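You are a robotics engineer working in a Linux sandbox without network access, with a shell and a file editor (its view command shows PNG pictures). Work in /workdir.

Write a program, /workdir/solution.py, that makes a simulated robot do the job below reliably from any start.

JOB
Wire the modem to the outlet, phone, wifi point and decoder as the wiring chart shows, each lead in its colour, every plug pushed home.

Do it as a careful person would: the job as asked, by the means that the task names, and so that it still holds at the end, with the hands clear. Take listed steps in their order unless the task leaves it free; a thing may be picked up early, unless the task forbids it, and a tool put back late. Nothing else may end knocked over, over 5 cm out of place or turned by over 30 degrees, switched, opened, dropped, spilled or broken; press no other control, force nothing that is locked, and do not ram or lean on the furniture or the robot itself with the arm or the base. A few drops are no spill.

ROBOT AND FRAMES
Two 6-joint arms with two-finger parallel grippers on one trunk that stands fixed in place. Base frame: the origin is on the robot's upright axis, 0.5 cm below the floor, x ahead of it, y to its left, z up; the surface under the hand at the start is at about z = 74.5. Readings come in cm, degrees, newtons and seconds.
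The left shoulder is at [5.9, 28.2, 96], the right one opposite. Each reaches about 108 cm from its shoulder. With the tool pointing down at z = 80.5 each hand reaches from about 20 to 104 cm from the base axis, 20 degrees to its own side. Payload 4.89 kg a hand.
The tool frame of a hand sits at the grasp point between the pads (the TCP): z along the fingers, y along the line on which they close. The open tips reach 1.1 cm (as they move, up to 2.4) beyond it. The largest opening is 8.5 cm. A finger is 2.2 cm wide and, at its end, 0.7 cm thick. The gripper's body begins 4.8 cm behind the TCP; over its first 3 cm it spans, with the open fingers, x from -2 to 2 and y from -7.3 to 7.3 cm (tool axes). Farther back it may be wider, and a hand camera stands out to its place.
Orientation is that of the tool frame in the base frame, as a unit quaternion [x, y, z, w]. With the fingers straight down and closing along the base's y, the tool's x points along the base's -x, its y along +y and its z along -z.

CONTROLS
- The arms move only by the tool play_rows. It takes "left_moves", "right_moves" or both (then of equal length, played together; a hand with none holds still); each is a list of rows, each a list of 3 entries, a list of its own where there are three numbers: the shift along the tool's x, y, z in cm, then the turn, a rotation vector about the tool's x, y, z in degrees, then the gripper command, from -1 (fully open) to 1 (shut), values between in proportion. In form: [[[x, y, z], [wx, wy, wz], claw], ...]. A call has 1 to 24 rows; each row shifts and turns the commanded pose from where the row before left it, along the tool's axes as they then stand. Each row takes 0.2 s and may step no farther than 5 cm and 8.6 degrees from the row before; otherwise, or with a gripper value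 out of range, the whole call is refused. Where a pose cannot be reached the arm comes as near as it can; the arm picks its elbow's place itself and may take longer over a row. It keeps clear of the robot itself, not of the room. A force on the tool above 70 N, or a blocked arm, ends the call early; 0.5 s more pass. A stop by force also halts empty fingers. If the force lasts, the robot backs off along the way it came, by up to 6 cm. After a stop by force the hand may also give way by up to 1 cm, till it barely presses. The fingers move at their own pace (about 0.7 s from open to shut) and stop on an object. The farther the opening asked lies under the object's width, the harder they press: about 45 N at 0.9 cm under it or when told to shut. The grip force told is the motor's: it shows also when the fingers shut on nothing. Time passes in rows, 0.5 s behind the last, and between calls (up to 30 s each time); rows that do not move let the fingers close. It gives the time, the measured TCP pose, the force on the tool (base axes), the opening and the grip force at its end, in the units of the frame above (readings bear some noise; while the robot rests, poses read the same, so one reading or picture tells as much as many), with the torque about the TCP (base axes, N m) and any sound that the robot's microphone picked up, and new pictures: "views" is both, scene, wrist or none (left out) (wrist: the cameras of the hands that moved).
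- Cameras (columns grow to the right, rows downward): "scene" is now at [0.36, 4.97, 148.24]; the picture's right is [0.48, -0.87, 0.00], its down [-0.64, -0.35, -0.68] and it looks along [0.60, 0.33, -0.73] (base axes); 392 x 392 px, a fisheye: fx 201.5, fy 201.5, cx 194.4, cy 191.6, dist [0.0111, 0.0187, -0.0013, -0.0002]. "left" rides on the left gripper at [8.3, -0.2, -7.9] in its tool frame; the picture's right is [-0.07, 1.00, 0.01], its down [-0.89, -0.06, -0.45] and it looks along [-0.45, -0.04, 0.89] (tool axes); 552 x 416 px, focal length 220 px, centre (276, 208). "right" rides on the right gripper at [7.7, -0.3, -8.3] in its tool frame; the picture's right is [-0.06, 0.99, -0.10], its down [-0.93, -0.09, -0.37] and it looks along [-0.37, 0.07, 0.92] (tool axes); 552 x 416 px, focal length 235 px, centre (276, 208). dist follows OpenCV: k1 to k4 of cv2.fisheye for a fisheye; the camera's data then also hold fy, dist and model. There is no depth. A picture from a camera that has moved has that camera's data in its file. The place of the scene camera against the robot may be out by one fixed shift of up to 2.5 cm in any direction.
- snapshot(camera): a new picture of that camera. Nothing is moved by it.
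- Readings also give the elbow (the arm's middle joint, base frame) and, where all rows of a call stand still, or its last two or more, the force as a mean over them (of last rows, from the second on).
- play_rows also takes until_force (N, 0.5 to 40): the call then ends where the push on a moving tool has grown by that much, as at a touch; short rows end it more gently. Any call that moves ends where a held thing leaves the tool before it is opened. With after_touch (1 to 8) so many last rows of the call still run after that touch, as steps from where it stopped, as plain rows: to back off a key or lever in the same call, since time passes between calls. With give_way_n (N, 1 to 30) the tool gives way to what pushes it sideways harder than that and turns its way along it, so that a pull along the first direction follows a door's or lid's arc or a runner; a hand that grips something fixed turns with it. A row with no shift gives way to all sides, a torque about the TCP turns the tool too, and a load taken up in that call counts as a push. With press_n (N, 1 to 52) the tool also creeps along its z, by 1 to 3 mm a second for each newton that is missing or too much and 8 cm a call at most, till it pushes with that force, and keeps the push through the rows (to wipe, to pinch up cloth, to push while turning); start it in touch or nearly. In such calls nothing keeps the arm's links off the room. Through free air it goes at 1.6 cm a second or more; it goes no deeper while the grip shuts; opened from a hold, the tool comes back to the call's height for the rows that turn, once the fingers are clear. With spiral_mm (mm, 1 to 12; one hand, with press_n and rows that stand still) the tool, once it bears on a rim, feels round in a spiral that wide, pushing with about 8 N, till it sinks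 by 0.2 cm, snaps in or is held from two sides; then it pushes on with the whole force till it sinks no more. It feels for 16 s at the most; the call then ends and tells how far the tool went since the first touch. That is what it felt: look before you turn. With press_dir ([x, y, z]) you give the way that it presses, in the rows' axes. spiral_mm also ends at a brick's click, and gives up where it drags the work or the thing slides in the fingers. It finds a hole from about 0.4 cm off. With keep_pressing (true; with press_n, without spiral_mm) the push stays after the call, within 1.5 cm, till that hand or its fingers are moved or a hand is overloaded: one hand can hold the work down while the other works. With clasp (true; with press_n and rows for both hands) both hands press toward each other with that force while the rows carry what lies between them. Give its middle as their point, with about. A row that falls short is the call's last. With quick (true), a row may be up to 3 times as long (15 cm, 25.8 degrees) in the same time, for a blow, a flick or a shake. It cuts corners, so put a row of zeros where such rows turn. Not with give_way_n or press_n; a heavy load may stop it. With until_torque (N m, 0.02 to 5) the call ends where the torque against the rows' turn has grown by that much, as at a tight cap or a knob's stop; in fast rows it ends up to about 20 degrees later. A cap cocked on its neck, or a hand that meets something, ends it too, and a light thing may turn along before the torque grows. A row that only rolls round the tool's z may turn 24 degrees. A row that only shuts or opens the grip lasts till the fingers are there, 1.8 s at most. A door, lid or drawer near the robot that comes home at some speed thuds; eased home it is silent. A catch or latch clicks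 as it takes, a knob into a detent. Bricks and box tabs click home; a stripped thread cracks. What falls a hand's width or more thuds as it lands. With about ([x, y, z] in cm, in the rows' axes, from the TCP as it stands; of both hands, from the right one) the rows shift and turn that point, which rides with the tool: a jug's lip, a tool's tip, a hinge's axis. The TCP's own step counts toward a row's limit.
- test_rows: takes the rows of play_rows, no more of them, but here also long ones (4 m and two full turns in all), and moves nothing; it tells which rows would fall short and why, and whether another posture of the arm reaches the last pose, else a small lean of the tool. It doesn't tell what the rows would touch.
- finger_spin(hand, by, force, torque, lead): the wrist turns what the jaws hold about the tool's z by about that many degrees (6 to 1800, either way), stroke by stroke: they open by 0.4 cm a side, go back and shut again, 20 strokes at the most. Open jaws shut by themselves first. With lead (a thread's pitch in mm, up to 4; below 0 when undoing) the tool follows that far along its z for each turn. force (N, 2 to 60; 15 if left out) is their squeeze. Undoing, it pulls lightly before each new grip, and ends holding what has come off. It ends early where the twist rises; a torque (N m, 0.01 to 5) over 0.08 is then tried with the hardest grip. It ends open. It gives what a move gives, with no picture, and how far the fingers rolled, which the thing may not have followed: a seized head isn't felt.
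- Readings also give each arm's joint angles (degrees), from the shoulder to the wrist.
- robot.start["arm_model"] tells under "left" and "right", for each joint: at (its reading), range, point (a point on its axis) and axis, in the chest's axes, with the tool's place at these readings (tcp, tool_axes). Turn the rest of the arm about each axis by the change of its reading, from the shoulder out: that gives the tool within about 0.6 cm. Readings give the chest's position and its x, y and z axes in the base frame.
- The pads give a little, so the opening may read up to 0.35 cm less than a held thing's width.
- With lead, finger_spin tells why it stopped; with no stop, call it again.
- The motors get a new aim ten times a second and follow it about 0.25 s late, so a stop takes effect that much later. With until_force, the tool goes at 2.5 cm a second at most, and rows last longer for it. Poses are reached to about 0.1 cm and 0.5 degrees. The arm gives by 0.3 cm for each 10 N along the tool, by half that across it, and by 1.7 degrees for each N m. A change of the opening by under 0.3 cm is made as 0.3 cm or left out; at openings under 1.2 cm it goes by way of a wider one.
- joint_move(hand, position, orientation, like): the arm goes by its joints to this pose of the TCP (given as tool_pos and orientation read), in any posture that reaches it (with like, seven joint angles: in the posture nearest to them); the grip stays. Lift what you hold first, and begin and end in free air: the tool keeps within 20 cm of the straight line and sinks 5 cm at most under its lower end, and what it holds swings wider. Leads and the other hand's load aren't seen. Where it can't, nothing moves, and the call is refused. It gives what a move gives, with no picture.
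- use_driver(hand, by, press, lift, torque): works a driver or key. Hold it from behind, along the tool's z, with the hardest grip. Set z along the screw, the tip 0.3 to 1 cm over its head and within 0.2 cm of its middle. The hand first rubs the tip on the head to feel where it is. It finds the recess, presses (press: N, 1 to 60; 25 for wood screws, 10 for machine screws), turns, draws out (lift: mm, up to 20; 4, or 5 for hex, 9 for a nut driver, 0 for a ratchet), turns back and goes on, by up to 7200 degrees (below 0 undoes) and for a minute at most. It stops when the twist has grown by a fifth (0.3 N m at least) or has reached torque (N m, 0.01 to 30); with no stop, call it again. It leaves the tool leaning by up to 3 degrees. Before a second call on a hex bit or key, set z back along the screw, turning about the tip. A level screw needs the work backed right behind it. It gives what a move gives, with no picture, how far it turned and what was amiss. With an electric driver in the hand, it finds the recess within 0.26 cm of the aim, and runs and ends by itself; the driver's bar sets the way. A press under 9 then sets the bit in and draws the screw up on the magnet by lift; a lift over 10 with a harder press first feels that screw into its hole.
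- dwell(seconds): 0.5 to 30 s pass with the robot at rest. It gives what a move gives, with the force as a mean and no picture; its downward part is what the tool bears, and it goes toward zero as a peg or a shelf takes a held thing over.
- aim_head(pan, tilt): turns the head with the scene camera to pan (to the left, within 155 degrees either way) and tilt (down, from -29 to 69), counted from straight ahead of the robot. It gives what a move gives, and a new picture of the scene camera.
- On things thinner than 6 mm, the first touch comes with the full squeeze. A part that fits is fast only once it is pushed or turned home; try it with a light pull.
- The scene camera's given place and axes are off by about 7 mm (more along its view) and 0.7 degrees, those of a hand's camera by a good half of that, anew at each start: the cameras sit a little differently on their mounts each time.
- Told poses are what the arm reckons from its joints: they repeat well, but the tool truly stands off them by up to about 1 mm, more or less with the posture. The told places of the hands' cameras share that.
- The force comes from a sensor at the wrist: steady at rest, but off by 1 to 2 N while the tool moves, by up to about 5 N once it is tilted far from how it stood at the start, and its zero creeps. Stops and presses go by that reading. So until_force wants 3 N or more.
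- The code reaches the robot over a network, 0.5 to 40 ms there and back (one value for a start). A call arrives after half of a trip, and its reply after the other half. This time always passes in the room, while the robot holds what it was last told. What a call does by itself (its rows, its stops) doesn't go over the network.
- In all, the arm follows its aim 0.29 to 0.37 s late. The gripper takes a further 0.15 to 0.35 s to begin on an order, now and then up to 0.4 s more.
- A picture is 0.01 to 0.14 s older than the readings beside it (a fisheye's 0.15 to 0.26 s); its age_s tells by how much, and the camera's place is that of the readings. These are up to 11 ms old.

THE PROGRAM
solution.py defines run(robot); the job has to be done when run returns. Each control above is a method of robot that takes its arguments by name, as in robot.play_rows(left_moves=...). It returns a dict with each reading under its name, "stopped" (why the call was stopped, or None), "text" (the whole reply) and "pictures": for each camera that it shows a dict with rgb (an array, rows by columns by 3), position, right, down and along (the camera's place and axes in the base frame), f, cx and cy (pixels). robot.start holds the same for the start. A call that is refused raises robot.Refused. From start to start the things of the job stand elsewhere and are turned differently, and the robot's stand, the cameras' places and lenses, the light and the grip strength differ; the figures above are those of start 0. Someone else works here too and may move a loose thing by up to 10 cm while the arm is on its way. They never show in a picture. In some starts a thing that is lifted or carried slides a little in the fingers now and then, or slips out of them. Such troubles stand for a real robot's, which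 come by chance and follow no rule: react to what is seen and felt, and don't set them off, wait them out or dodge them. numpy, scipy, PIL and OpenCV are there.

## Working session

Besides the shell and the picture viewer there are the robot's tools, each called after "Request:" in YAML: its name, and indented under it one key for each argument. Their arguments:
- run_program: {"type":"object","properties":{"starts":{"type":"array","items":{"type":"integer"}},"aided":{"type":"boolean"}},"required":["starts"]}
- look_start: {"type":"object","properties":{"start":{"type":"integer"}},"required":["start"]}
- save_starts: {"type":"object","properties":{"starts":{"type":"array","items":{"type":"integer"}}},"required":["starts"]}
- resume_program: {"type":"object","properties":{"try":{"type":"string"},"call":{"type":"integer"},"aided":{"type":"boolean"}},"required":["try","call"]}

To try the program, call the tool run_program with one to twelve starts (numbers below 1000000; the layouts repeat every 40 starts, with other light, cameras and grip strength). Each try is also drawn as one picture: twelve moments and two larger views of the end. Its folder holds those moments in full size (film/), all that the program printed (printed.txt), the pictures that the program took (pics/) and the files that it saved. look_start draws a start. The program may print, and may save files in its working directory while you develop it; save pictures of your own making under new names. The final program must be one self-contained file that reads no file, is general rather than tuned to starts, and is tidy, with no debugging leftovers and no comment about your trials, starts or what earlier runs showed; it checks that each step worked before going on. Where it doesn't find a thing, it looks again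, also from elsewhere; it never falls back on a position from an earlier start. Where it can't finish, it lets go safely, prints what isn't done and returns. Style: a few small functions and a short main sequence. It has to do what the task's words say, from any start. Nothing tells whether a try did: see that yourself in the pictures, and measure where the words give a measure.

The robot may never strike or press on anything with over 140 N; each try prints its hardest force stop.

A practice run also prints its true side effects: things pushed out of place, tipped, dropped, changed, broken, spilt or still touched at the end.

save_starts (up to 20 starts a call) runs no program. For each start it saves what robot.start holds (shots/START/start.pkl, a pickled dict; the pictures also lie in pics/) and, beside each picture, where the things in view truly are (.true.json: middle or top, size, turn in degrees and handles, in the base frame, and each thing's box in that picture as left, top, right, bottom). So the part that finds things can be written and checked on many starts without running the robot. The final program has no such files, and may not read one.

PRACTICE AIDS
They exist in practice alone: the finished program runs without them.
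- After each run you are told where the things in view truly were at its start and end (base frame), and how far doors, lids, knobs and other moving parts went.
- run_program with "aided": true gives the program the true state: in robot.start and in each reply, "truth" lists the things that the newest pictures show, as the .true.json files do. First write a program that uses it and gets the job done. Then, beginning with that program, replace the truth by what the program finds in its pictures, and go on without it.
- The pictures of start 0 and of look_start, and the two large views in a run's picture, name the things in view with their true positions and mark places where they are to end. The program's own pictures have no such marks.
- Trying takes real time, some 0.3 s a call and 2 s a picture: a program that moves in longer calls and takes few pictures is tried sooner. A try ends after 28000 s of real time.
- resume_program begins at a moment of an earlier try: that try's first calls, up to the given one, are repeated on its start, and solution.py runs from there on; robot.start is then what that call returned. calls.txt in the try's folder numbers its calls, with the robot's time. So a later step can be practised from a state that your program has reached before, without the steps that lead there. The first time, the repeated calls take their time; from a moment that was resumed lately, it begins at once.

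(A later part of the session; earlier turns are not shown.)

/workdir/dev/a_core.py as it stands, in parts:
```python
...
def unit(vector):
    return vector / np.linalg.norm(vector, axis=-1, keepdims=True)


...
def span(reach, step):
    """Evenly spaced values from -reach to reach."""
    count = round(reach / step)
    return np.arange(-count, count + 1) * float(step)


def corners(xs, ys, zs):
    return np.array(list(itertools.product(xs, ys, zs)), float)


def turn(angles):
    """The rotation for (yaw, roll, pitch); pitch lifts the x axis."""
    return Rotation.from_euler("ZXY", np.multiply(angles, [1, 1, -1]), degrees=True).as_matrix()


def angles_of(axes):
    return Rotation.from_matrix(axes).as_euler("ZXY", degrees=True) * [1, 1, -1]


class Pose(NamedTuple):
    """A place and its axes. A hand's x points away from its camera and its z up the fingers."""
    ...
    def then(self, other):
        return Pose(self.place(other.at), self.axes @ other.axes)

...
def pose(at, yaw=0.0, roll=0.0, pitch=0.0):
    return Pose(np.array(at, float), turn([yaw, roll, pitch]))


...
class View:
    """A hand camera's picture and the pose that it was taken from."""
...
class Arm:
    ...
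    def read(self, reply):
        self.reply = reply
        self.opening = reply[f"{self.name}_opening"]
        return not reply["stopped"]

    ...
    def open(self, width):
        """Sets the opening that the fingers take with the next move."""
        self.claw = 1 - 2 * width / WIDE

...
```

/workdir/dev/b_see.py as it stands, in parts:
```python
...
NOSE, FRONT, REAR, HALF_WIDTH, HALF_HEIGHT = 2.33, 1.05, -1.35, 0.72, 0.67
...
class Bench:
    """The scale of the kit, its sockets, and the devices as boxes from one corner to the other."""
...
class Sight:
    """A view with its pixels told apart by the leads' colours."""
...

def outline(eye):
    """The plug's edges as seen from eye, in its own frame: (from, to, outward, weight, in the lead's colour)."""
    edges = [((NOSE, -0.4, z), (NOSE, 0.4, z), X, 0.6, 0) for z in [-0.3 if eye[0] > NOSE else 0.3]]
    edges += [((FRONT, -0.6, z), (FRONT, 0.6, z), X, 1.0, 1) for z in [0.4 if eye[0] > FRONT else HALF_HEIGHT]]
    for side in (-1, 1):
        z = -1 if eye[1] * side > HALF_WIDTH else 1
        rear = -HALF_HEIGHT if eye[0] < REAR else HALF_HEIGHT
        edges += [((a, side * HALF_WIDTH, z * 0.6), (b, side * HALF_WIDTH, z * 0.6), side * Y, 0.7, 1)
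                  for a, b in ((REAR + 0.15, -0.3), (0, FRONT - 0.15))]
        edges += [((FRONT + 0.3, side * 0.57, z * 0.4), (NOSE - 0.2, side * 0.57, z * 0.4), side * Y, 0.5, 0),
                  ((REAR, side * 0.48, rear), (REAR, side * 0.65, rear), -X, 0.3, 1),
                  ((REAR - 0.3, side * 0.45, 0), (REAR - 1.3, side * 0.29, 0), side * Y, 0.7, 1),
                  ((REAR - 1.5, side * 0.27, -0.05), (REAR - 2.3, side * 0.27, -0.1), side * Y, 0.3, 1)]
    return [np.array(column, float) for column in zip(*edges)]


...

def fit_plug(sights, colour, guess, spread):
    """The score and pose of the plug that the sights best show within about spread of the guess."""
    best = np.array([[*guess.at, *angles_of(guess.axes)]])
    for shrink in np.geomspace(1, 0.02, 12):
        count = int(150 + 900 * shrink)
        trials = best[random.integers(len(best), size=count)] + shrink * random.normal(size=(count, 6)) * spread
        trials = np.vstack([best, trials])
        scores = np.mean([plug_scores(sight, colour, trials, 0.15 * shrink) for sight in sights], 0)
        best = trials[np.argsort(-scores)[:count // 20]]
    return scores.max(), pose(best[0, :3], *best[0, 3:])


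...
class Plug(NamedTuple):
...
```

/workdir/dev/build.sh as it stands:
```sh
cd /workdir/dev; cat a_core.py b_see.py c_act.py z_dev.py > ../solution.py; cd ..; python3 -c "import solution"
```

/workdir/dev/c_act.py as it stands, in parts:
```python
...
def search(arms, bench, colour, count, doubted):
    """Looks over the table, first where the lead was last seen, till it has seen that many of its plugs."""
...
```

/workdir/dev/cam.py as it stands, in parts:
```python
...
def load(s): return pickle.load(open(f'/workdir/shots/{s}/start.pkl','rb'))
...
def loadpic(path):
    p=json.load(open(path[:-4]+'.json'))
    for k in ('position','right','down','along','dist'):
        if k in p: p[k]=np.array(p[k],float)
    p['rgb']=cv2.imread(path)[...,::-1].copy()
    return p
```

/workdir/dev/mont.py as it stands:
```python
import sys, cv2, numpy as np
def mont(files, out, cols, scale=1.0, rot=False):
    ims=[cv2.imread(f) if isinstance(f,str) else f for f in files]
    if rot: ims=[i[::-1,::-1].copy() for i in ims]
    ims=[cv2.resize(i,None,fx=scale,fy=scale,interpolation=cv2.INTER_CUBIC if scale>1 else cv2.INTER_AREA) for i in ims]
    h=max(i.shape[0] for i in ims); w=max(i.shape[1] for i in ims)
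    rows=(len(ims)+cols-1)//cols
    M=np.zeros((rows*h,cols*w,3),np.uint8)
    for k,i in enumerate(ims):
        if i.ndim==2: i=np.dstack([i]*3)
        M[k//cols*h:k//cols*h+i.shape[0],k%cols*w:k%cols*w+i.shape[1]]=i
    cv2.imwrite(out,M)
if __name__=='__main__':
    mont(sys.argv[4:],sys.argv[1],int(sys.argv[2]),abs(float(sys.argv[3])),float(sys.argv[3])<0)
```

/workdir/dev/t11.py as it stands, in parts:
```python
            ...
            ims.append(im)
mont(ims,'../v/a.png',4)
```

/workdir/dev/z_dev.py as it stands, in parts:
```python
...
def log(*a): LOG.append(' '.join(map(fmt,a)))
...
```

View /workdir/runs/010_start1/grasps.jpg

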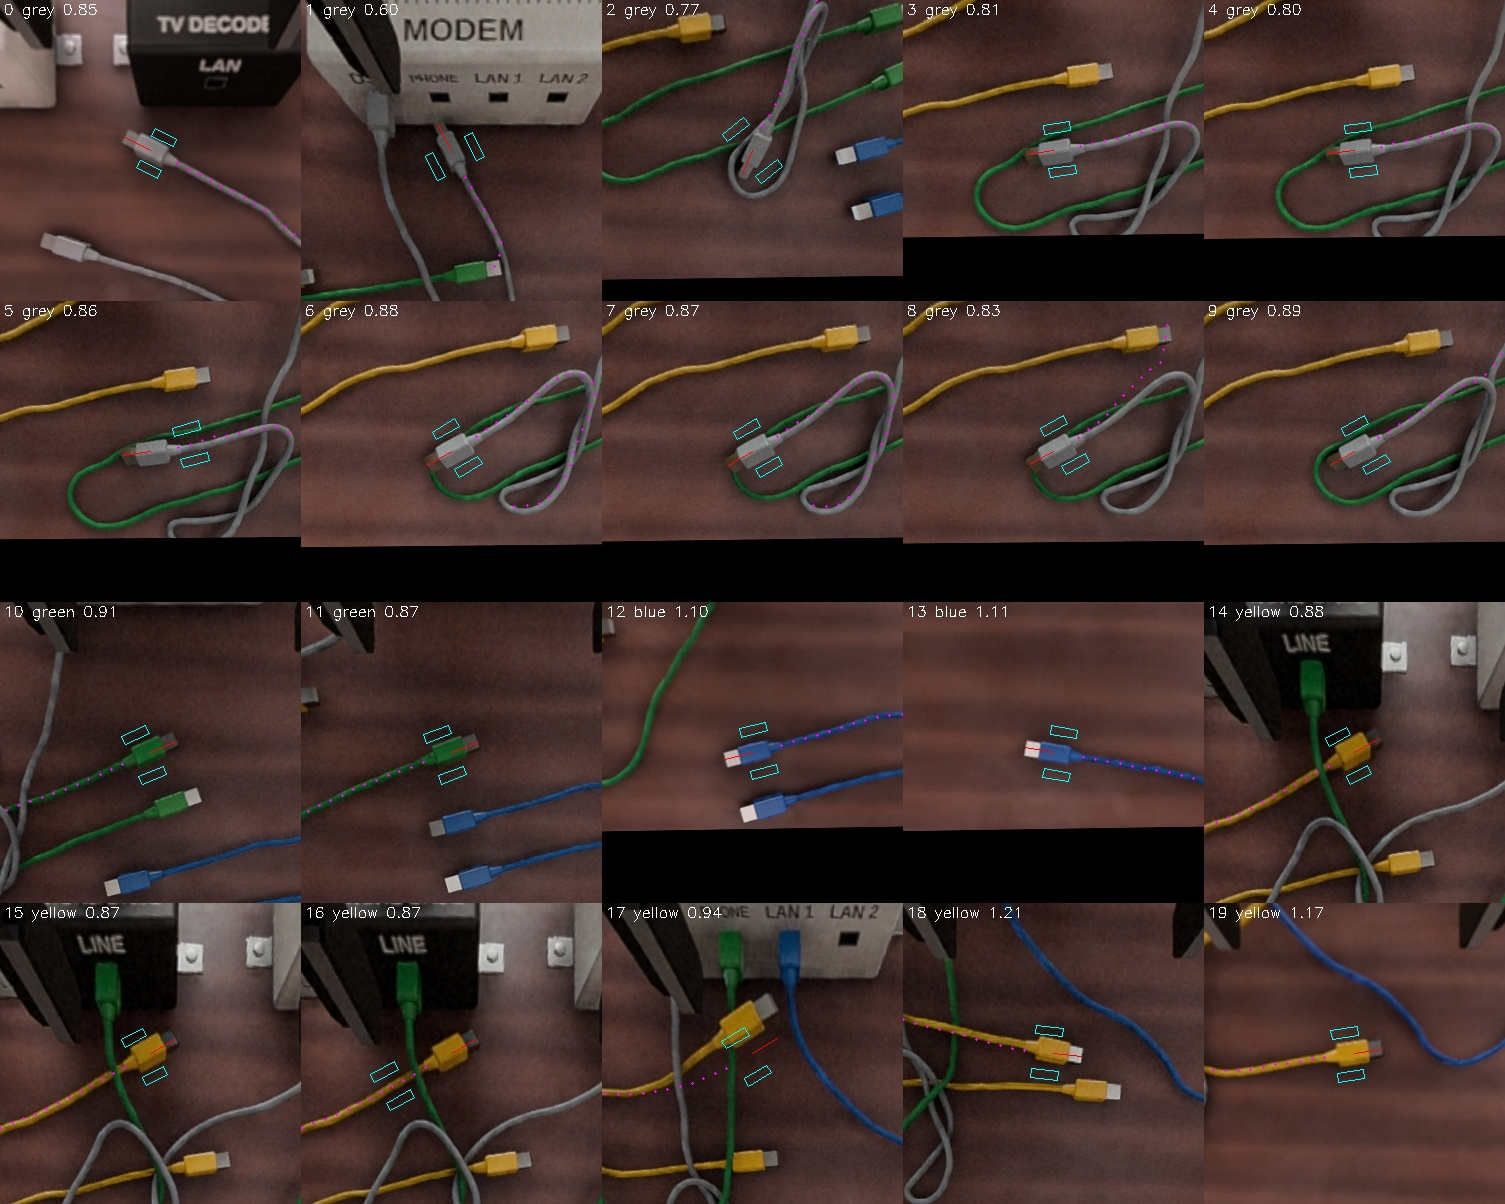

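```bash
cd /workdir; python3 dev/mont.py v/a.png 1 0.72 runs/010_start7/grasps.jpg runs/010_start26/grasps.jpg; for s in 7 26; do grep -E "TRY|gripped|blocked|shift|stopped|spiral" runs/010_start$s/log.txt | cut -c1-100 | tr '\n' ' ' | sed 's/TRY/\n/g'; done; grep -h "in hand" runs/010_*/log.txt | tr '\n' ' ' | sed 's/in hand/|/g'; grep -h socket runs/010_start{7,26}/log.txt | cut -c10-100
```

```text
 DSL right 66.60   gripped -9.84,-11.72,2.76/99,-0,15 F[0 0 0] op1.44   
 outlet right 116.80   gripped -13.11,9.18,2.73/101,-0,15 F[-1  0  1] op1.44     shift to -12.42,31.29,2.70/93,0,15 
 outlet left 38.60   gripped -12.31,31.77,2.71/93,-0,15 F[ 0 -1  1] op1.44   
 phone right 208.50   gripped -22.83,10.93,2.60/-118,0,5 F[0 0 0] op0.4     shift to -28.49,4.49,2.59/-124,0,5 
 phone right 243.60   gripped -29.63,2.87,3.24/-124,-0,15 F[-1 -1  0] op1.44   
 PHONE right 295.00   gripped -28.38,10.72,2.73/-99,0,15 F[ 0 -1  0] op1.44   
 wifi point right 350.80   gripped -21.70,-0.48,2.56/87,-0,5 F[ 0 -1  0] op0.43     shift to -25.45,-2.57,2.59/123,0,5 
 wifi point right 383.70   gripped -23.16,5.39,2.76/84,-0,15 F[0 0 0] op1.44   
 LAN 1 right 441.70   gripped -19.35,-16.90,2.70/98,-0,15 F[0 0 0] op1.44   
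 LAN 2 right 488.60   gripped -11.25,6.91,2.66/-106,-0,5 F[0 0 0] op0.4     shift to -13.07,-1.02,2.59/-105,-0,5 
 LAN 2 right 522.60   gripped -13.70,-3.30,2.69/-110,-0,15 F[ 0 -1  0] op1.44   
 decoder right 569.50   gripped -27.38,-3.54,2.67/-135,-0,14 F[-1 -1  0] op1.44   
 DSL right 62.90   gripped -5.27,-12.40,2.71/101,-0,15 F[ 1 -1  1] op1.45   
 outlet left 35.80   gripped -16.71,8.86,2.93/94,0,15 F[-2 -2  8] op1.45   
 phone left 166.10   gripped -20.42,13.64,3.05/-47,-0,15 F[0 2 1] op1.45   
 PHONE left 207.50   blocked -27.96,6.62,3.41/-90,0,15 F[0 1 1] op2.08  stopped in row 6 (left hand): the force on the  
 PHONE left 229.60   gripped -27.97,8.46,2.60/-91,0,5 F[0 1 0] op0.4     shift to -21.49,4.78,2.59/-66,0,5 
 PHONE left 260.30   gripped -20.51,2.39,2.73/-70,-0,15 F[0 1 1] op1.45   
 wifi point right 310.80   gripped -13.91,-17.81,2.72/16,0,15 F[ 0 -1  2] op1.45   
 LAN 1 right 354.90   gripped -23.22,-4.68,2.68/91,-0,15 F[ 1 -2  1] op1.45   
 LAN 2 left 404.90   gripped -10.29,13.60,2.63/-115,0,5 F[0 1 1] op0.4     shift to -12.79,3.40,2.59/-110,0,5   carry stopped -12.44,4.30,6.53/-110,0,5 F[2 2 0] op0.4  stopped in row 5 (left hand): the force on 
 LAN 2 left 436.50   gripped -13.59,2.14,2.94/-114,0,15 F[0 1 1] op1.45   
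 decoder left 478.60   gripped -22.50,12.96,3.07/-139,-0,15 F[-3  4 10] op1.45     shift to -25.29,5.41,2.70/-128,0,15 
 decoder left 514.20   gripped -26.34,5.08,2.82/-146,-0,15 F[0 1 1] op1.45     shift to -23.89,-1.95,2.82/-120,0,17 
 decoder right 401.70   gripped -24.30,-2.66,2.73/-124,-0,15 F[ 1 -1  1] op1.45     | 0.46,0.00,-2.64/-0,0,-30 0.48,-0.01,-2.57/0,0,-30   | 0.54,-0.00,-2.29/-0,0,-15 0.46,-0.02,-2.16/-140,-10,11   | 0.58,-0.00,-2.32/-0,0,-15 0.66,-0.04,-2.33/-0,-0,-15   | 0.54,-0.00,-2.27/-0,0,-15 0.51,-0.02,-2.29/-0,0,-15   | 0.61,0.00,-2.23/-0,0,-15 0.63,0.00,-2.20/1,0,-15   | 0.59,0.00,-2.21/-0,0,-15 0.58,-0.02,-2.15/1,0,-15   | 0.61,-0.00,-2.28/-0,0,-20 0.77,0.05,-2.00/-0,-0,-6   | 0.61,0.00,-2.33/-0,0,-30 0.61,-0.02,-2.45/-0,0,-31   | 0.58,-0.00,-2.27/-0,0,-15 0.57,0.00,-2.27/-1,-0,-15   | 0.63,0.00,-2.18/-0,0,-18 0.56,0.07,-2.13/0,0,-14   | 0.55,0.00,-2.33/-0,0,-22 0.60,-0.01,-2.26/1,0,-23   | 0.52,0.00,-2.69/-0,0,-15 0.58,-0.04,-2.54/-1,-0,-14   | 0.62,0.00,-2.31/-0,0,-15 0.71,0.05,-2.18/1,0,-15   | 0.58,-0.00,-2.34/-0,0,-15 0.58,0.06,-2.17/0,0,-15   | 0.50,0.00,-2.83/-0,0,-15 0.46,-0.02,-2.52/-0,0,-7   | 0.66,-0.00,-2.31/-0,0,-15 0.67,0.07,-2.11/-0,-0,-15   | 0.54,0.00,-2.26/-0,0,-15 0.59,0.02,-2.21/1,0,-15   | 1.13,-0.00,-2.64/-0,0,-15 1.27,0.06,-2.62/-0,0,-15   | 1.04,-0.00,-2.75/-0,0,-15 1.16,0.04,-2.77/-0,-0,-15   | 0.61,0.00,-2.29/-0,0,-15 0.68,0.03,-2.26/-0,0,-15   | 0.61,-0.00,-2.28/-0,0,-15 0.72,-0.02,-2.25/0,0,-15   | 0.56,-0.00,-2.23/-0,0,-15 0.53,0.01,-2.21/-0,-0,-15   | 0.61,0.00,-2.29/-0,0,-23 0.63,0.02,-2.24/-1,-1,-23   | 0.56,-0.00,-2.28/-0,0,-15 0.64,0.04,-2.23/-0,-0,-16   | 0.60,-0.00,-2.32/-0,0,-15 0.65,-0.00,-2.31/0,0,-15   | 0.58,0.00,-2.27/-0,0,-15 0.57,0.02,-2.20/1,0,-15   | 0.95,0.00,-2.92/-0,0,-15 0.96,0.05,-2.91/-0,0,-15   |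 0.55,0.00,-2.28/-0,0,-15 0.57,-0.01,-2.27/-1,0,-15   | 0.57,-0.00,-2.33/-0,0,-15 0.59,-0.07,-2.29/0,0,-15   | 0.59,-0.00,-2.26/-0,0,-15 0.62,0.03,-2.26/1,0,-15   | 0.57,-0.00,-2.25/-0,0,-15 0.59,-0.05,-2.28/-0,-0,-15   | 0.64,0.00,-2.23/-0,0,-14 0.68,0.01,-2.27/-0,0,-15 wifi point blue:0.87@-1.22,-36.47,3.41/-2,0,-0(ok)
decoder yellow:1.04@-1.13,-21.52,3.44/-1,0,-0(ok)
LAN 2 yellow:1.15@-1.10,-6.01,3.44/1,0,-0(ok)
LAN 1 blue:0.93@-1.08,-2.02,3.44/2,0,-0(ok)
PHONE green:0.82@-1.23,2.03,3.44/1,0,-0(ok)
DSL grey:0.26@-1.83,6.00,3.44/-2,0,-0(true -1.06,6.04,3.43/-1,0,-0)
phone green:0.83@-1.09,21.51,3.47/2,0,-0(ok)
outlet grey:0.23@-2.06,35.44,3.44/2,0,-0(true -1.16,35.43,3.42/0,0,-0)
wifi point blue:0.92@-1.32,-36.53,3.44/-2,0,-0(ok)
decoder yellow:1.12@-1.17,-21.54,3.44/-1,0,-0(ok)
LAN 2 yellow:1.06@-1.15,-6.06,3.46/2,0,-0(ok)
LAN 1 blue:1.02@-1.23,-1.95,3.46/2,0,-0(ok)
PHONE green:0.81@-1.29,1.96,3.46/-1,0,-0(true -1.04,1.95,3.45/-0,0,1)
DSL grey:0.31@-1.89,6.04,3.46/0,0,-0(true -1.03,6.06,3.55/1,0,-0)
phone green:0.80@-1.11,21.44,3.47/1,0,-0(ok)
outlet grey:0.15@-2.58,35.28,3.50/3,0,-0(true -1.14,35.47,3.48/2,0,-0)
```

View /workdir/v/a.png

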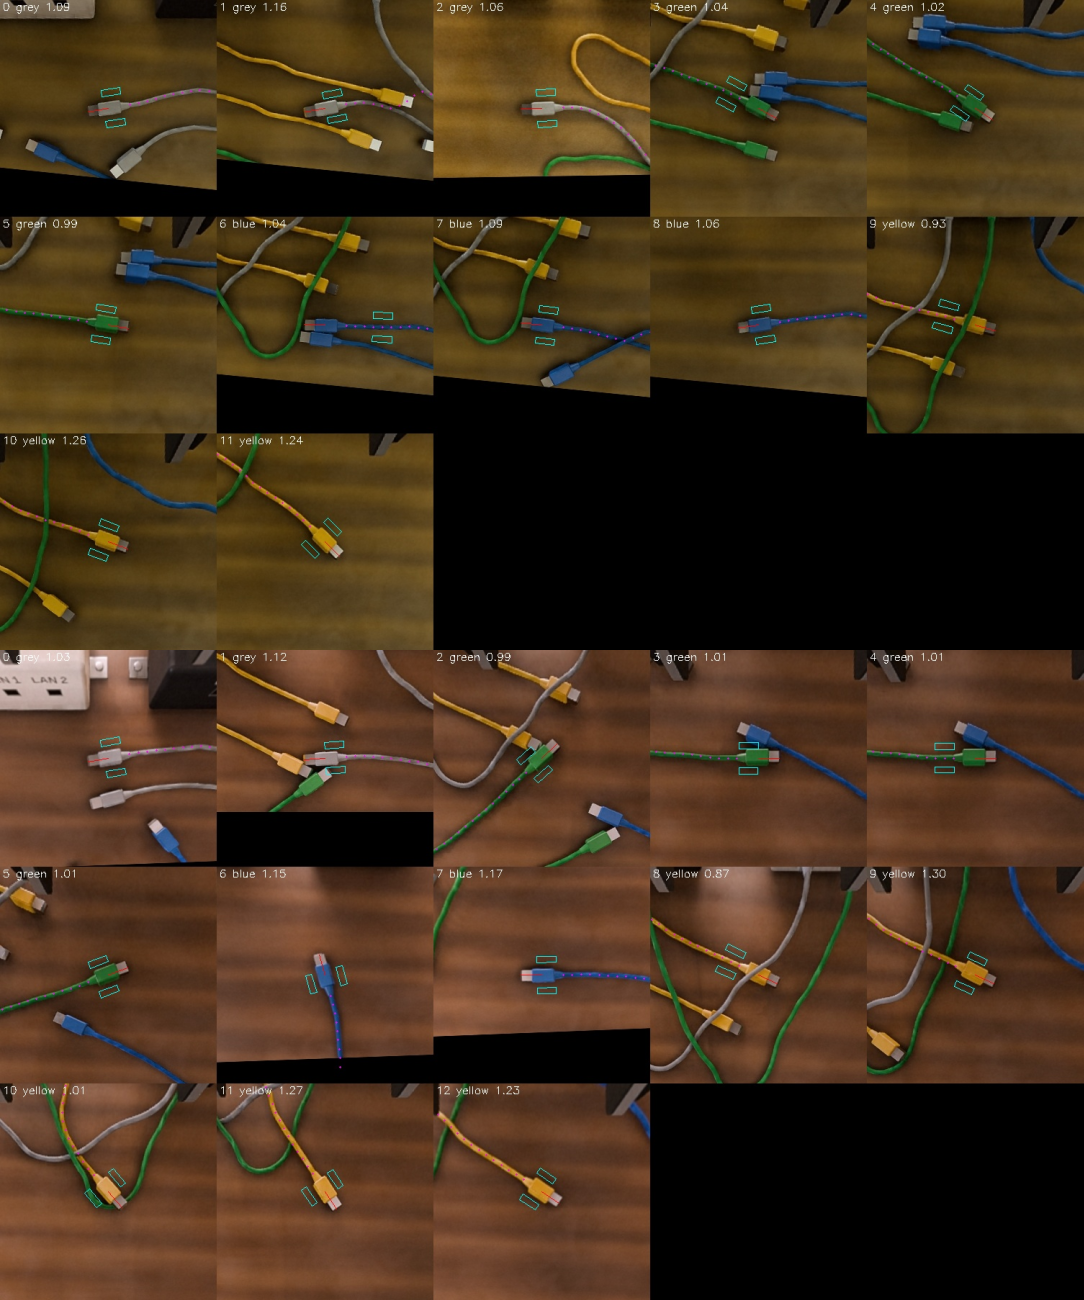

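```bash
cd /workdir/dev; python3 - <<'E'
s=open('b_see.py').read()
a=s.index('def outline'); b=s.index('def fit_plug')
s=s[:a]+'''class Edge(NamedTuple):
    """A piece of a plug's outline. It runs along the plug's axis (x) and out from it (in half widths of its part)."""
    part: int
    x: tuple
    out: tuple
    weight: float
    facing: int = 0
    nearer: tuple = (0, 0)  # how much nearer than the axis it lies when seen from behind and from ahead


BODY, METAL, ROUND = range(3)
OUTLINE = Edge(*map(np.array, zip(
    Edge(METAL, (NOSE, NOSE), (0.1, 0.7), 0.3, 1, (0.3, -0.3)),
    Edge(METAL, (FRONT + 0.35, NOSE - 0.2), (1, 1), 0.6),
    Edge(BODY, (FRONT, FRONT), (0.1, 0.8), 0.5, 1, (0.62, 0.4)),
    Edge(BODY, (0, FRONT - 0.25), (1, 1), 0.7),
    Edge(BODY, (REAR + 0.25, -0.3), (1, 1), 0.7),
    Edge(BODY, (REAR, REAR), (0.68, 0.88), 0.3, -1, (-0.62, 0.62)),
    Edge(ROUND, (REAR - 0.3, REAR - 1.3), (0.45, 0.29), 0.7),
    Edge(ROUND, (REAR - 1.5, REAR - 2.3), (0.27, 0.27), 0.3))))
CORE = corners((-1.0, -0.15, 0.7), (-0.45, 0, 0.45), [0])


def plug_scores(sight, colour, poses, slack):
    """How well the sight shows a plug at each of the poses (x, y, z, yaw, roll, pitch); about 1 for a plain one."""
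    along, across, up = turn(poses[:, 3:]).transpose(2, 0, 1)
    eye = sight.view.camera.at - poses[:, :3]
    aside = unit(np.cross(eye, along))
    seen_axes = sight.scale * np.stack([along, aside, np.cross(along, aside)], 1)

    def sample(points):
        return sight.view.sample(sight.layers[colour], poses[:, None, :3] + points @ seen_axes)

    turned = abs(np.stack([np.sum(aside * across, 1), np.sum(aside * up, 1)], 1))
    halves = (turned @ [[0.62, 0.57, 0], [0.55, 0.4, 0]] + [0.11, 0, 1])[:, OUTLINE.part]
    nearer = OUTLINE.nearer.T[(np.sum(eye * along, 1) > 0).astype(int)]
    margin = slack + 0.006 * np.linalg.norm(eye[0])
    merit = 0
    for side in (-1, 1):
        inside, outside = (
            sample(np.stack(np.broadcast_arrays(
                np.linspace(*OUTLINE.x.T, 4) + step * OUTLINE.facing,
                side * (np.linspace(*OUTLINE.out.T, 4) * halves[:, None] + step * (OUTLINE.facing == 0)),
                nearer[:, None]), -1).reshape(len(poses), -1, 3)).reshape(len(poses), 4, -1, 4).mean(1)
            for step in (-margin, margin))
        contrast = np.linalg.norm((inside - outside)[..., :3], axis=-1)
        merit += contrast / (contrast + 25) + (OUTLINE.part != METAL) * (0.7 * inside[..., 3] - 0.5 * outside[..., 3])
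    return np.average(merit / 2, 1, OUTLINE.weight) * np.sqrt(0.05 + sample(CORE)[..., 3].mean(1))


'''+s[b:]
open('b_see.py','w').write(s)
E
cat > rec.py <<'E'
"""recorded runs"""
import pickle,glob,sys,re,os
sys.path.insert(0,'/workdir'); sys.path.insert(0,'/workdir/dev')
src=''.join(open('/workdir/dev/'+f).read() for f in ('a_core.py','b_see.py','c_act.py','z_dev.py')); exec(src)
from cam import loadpic
from mont import mont
class Run:
    def __init__(s,name):
        s.dir=d='/workdir/runs/'+name; s.name=name
        s.shots,b=pickle.load(open(d+'/shots.pkl','rb')); s.bench=Bench(*b) if b else None
        s.files=sorted([f for f in glob.glob(d+'/pics/*.png') if not os.path.basename(f).startswith('000')],key=lambda f:int(os.path.basename(f).split('_')[0]))
        s.log=open(d+'/log.txt').read().split('\n')
    def view(s,i):
        m=s.shots[i]; return View(loadpic(s.files[i]),Pose(*m['frame']),Pose(*m['err']))
    def truth(s,i): return [(n,Pose(*p)) for n,p in s.shots[i]['truth']]
    def at(s,line): return [i for i,m in enumerate(s.shots) if m['line']==line and i<len(s.files)]
    def lines(s,key): return [i for i,l in enumerate(s.log) if l.startswith(key)]
def parse(t):
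    m=re.search(r'(\w+):([\d.-]+)@([^/]+)/([-\d,]+)',t); return Plug(float(m[2]),pose(eval(m[3]),*eval(m[4])),NAMES.index(m[1]))
def runs(pat): return [Run(os.path.basename(d)) for d in sorted(glob.glob('/workdir/runs/'+pat))]
E
cat > t13.py <<'E'
from rec import *
import time
R=[]
for r in runs('010_*'):
    print(r.name,len(r.shots),len(r.files))
    for l in r.lines('  close'):
        I=r.at(l)
        if len(I)<2: continue
        p=parse(r.log[l]); S=[Sight(r.view(i),r.bench) for i in I]
        T=[q for n,q in r.truth(I[1]) if n==NAMES[p.colour] and np.linalg.norm(q.at-p.pose.at)<4]
        t=time.time()
        flat=fit_plug(S,p.colour,p.pose,[.3,.3,0,8,0,0]); side=fit_plug(S,p.colour,p.pose.then(pose([0,0,0.05],0,90)),[.3,.3,0,8,0,0]) if 0 else (0,)
        free=fit_plug(S,p.colour,flat[1],[.3,.3,.7,5,30,10]); t=time.time()-t
        if not T: print('none',flat[0].round(2),free[0].round(2)); continue
        q=min(T,key=lambda q:np.linalg.norm(q.at-free[1].at)); e=np.r_[flat[0],free[0]-flat[0],free[1].at-q.at,angles_of(free[1].axes)[1],angles_of(free[1].axes)[2]-angles_of(q.axes)[2]]; R.append(e)
        if e[1]>.06 or abs(e[5])>12: print(l,NAMES[p.colour],e,q.at[2].round(1))
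print(np.percentile(R,[10,25,50,75,90],axis=0),t)
E
python3 t13.py
```

```text
010_start1 237 237
9 grey [  0.79   0.06   0.22  -0.03  -0.28 -16.16  -7.01] 0.7
none 0.27 0.36
65 grey [ 0.51  0.04  0.1  -0.18  0.18 65.7  -4.91] 0.8
none 0.27 0.36
none 0.24 0.31
none 0.23 0.46
157 grey [  0.55   0.04   0.14  -0.01  -0.04  84.48 -14.03] 0.8
167 grey [ 0.56  0.23  0.04 -0.03  0.17  8.92  4.34] 1.6
174 grey [  0.68   0.2    0.01   0.04   0.04 -32.79  -1.4 ] 1.3
180 grey [  0.69   0.19   0.02   0.     0.11 -34.86   0.08] 1.3
186 grey [  0.76   0.19   0.1    0.01  -0.12 -33.27  -3.67] 1.3
193 grey [  0.75   0.26  -0.02  -0.07   0.   -30.4   -5.42] 1.7
199 grey [  0.72   0.27  -0.    -0.05  -0.04 -30.32  -4.44] 1.7
205 grey [  0.71   0.24   0.08  -0.02   0.01 -32.01  -2.35] 1.7
211 grey [  0.78   0.21   0.03   0.01  -0.02 -30.62  -1.9 ] 1.3
226 green [  0.84   0.04  -0.05  -0.     0.22 -87.59  -5.29] 0.7
259 yellow [ 0.85  0.04  0.08  0.08 -0.1  17.51 -5.95] 0.7
265 yellow [ 0.86  0.04  0.05  0.1  -0.04 17.41 -7.74] 0.7
272 yellow [ 0.6   0.5   0.05  0.04 -0.06 12.13 -6.29] 4.1
282 yellow [ 0.97  0.25 -0.02  0.09  0.21 -1.67  2.53] 1.0
010_start2 113 113
9 grey [  0.92   0.04   0.06  -0.07   0.1  -17.21  -1.65] 0.9
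19 grey [  0.94   0.03   0.01   0.01   0.11 -85.71 178.66] 0.8
27 grey [   0.9     0.15   -0.06    0.01    0.26  -85.19 -162.18] 0.9
66 green [   0.64    0.01   -0.05    0.1     0.06   85.94 -167.15] 0.8
108 blue [   1.13    0.05   -0.08   -0.01    0.11  -85.98 -178.35] 0.9
130 yellow [   1.28    0.04   -0.05   -0.04    0.03   85.77 -172.64] 0.9
010_start26 79 79
9 grey [  0.98   0.02   0.07  -0.03   0.07 -20.44   1.5 ] 0.7
18 grey [ 1.06  0.03 -0.05 -0.03  0.11 84.73  1.14] 0.8
28 green [  0.99   0.04  -0.12   0.03   0.06  85.08 169.49] 0.8
43 green [  1.03   0.04  -0.12   0.06   0.14 -86.85   4.87] 0.8
50 green [  1.01   0.03  -0.08   0.04  -0.04 -82.93  -0.88] 0.8
60 blue [  1.16   0.02  -0.04   0.03   0.04 -88.97   6.79] 0.7
87 yellow [ 1.13  0.18 -0.09  0.03  0.09 -2.15  0.02] 0.9
103 yellow [ 1.17  0.08 -0.09 -0.05  0.01  0.37  0.25] 0.9
010_start7 78 78
42 green [  0.99   0.05  -0.02   0.01   0.17  86.95 168.57] 0.6
51 green [  0.97   0.03  -0.01   0.     0.2  -86.55   3.91] 0.6
94 yellow [  1.25   0.02   0.04  -0.01   0.12 -85.75  -1.36] 0.6
104 yellow [   1.21    0.04    0.     -0.03    0.15   87.97 -171.89] 0.6
[[  0.67   0.    -0.09  -0.06  -0.07 -85.73 -10.48]
 [  0.84   0.01  -0.05  -0.04  -0.04 -30.4   -4.91]
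 [  0.98   0.03   0.01  -0.01   0.04  -1.67  -0.06]
 [  1.11   0.05   0.05   0.03   0.11   6.27   1.43]
 [  1.18   0.22   0.09   0.07   0.17  84.58   4.55]] 0.17273306846618652
```

```bash
cd /workdir/dev; sed -i 's/halves = (turned @ \[\[0.62, 0.57, 0\], \[0.55, 0.4, 0\]\] + \[0.11, 0, 1\])/halves = (turned @ SECTIONS[:2] + SECTIONS[2])/; s/^CORE = /SECTIONS = np.transpose([(0.62, 0.55, 0.11), (0.57, 0.4, 0), (0, 0, 1)])\nCORE = /' b_see.py; cat > t14.py <<'E'
import rec
from rec import *
D=[]
for r in runs('010_*'):
    for l in r.lines('  close'):
        I=r.at(l); p=parse(r.log[l])
        if len(I)<2 or p.score<.9 or r.log[l].endswith('True'): continue
        S=[Sight(r.view(i),r.bench) for i in I]
        for s in S: s.layers={p.colour:s.layers[p.colour]}; s.shares=None
        D.append([S,p.colour,p.pose])
def total(): return np.mean([plug_scores(s,c,np.array([[*p.at,*angles_of(p.axes)]]),0) for S,c,p in D for s in S])
O=rec.OUTLINE
P={'body':(SECTIONS,(0,0)),'bodyh':(SECTIONS,(1,0)),'nose':(SECTIONS,(0,1)),'noseh':(SECTIONS,(1,1)),'tip':(O.x,0),'front':(O.x,2),'rear':(O.x,5),'b0':(O.out,(6,0)),'b1':(O.out,(6,1)),'c':(O.out,7)}
for it in range(3):
    for d in D: d[2]=fit_plug(d[0],d[1],d[2],[.1,.1,0,2,0,0])[1]
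    for n,(A,i) in P.items():
        v=A[i].copy(); sc=[]; ds=span(.14,.02)
        for x in ds: A[i]=v+x; sc.append(total())
        A[i]=v+ds[np.argmax(sc)]
    print(total(),{n:np.round(A[i],2).tolist() for n,(A,i) in P.items()})
PAL=np.float32([[255,255,255],[0,255,0],[255,80,0],[0,220,255]]); ims=[]
for n,l in (('010_start1',65),('010_start2',44)):
    r=Run(n); v=r.view(r.at(l)[0]); ims+=[v.rgb[::-1,::-1,::-1],(Sight(v,r.bench).shares@PAL).clip(0,255).astype(np.uint8)[::-1,::-1]]
mont(ims,'../v/a.png',2)
E
python3 t14.py
```

```text
1.1007118172537296 {'body': 0.58, 'bodyh': 0.51, 'nose': 0.55, 'noseh': 0.26, 'tip': [2.23, 2.23], 'front': [1.05, 1.05], 'rear': [-1.33, -1.33], 'b0': 0.39, 'b1': 0.23, 'c': [0.23, 0.23]}
1.1070348807184038 {'body': 0.58, 'bodyh': 0.49, 'nose': 0.55, 'noseh': 0.12, 'tip': [2.21, 2.21], 'front': [1.05, 1.05], 'rear': [-1.33, -1.33], 'b0': 0.41, 'b1': 0.23, 'c': [0.23, 0.23]}
1.1080217780880852 {'body': 0.58, 'bodyh': 0.51, 'nose': 0.55, 'noseh': 0.12, 'tip': [2.21, 2.21], 'front': [1.05, 1.05], 'rear': [-1.33, -1.33], 'b0': 0.41, 'b1': 0.23, 'c': [0.23, 0.23]}
```

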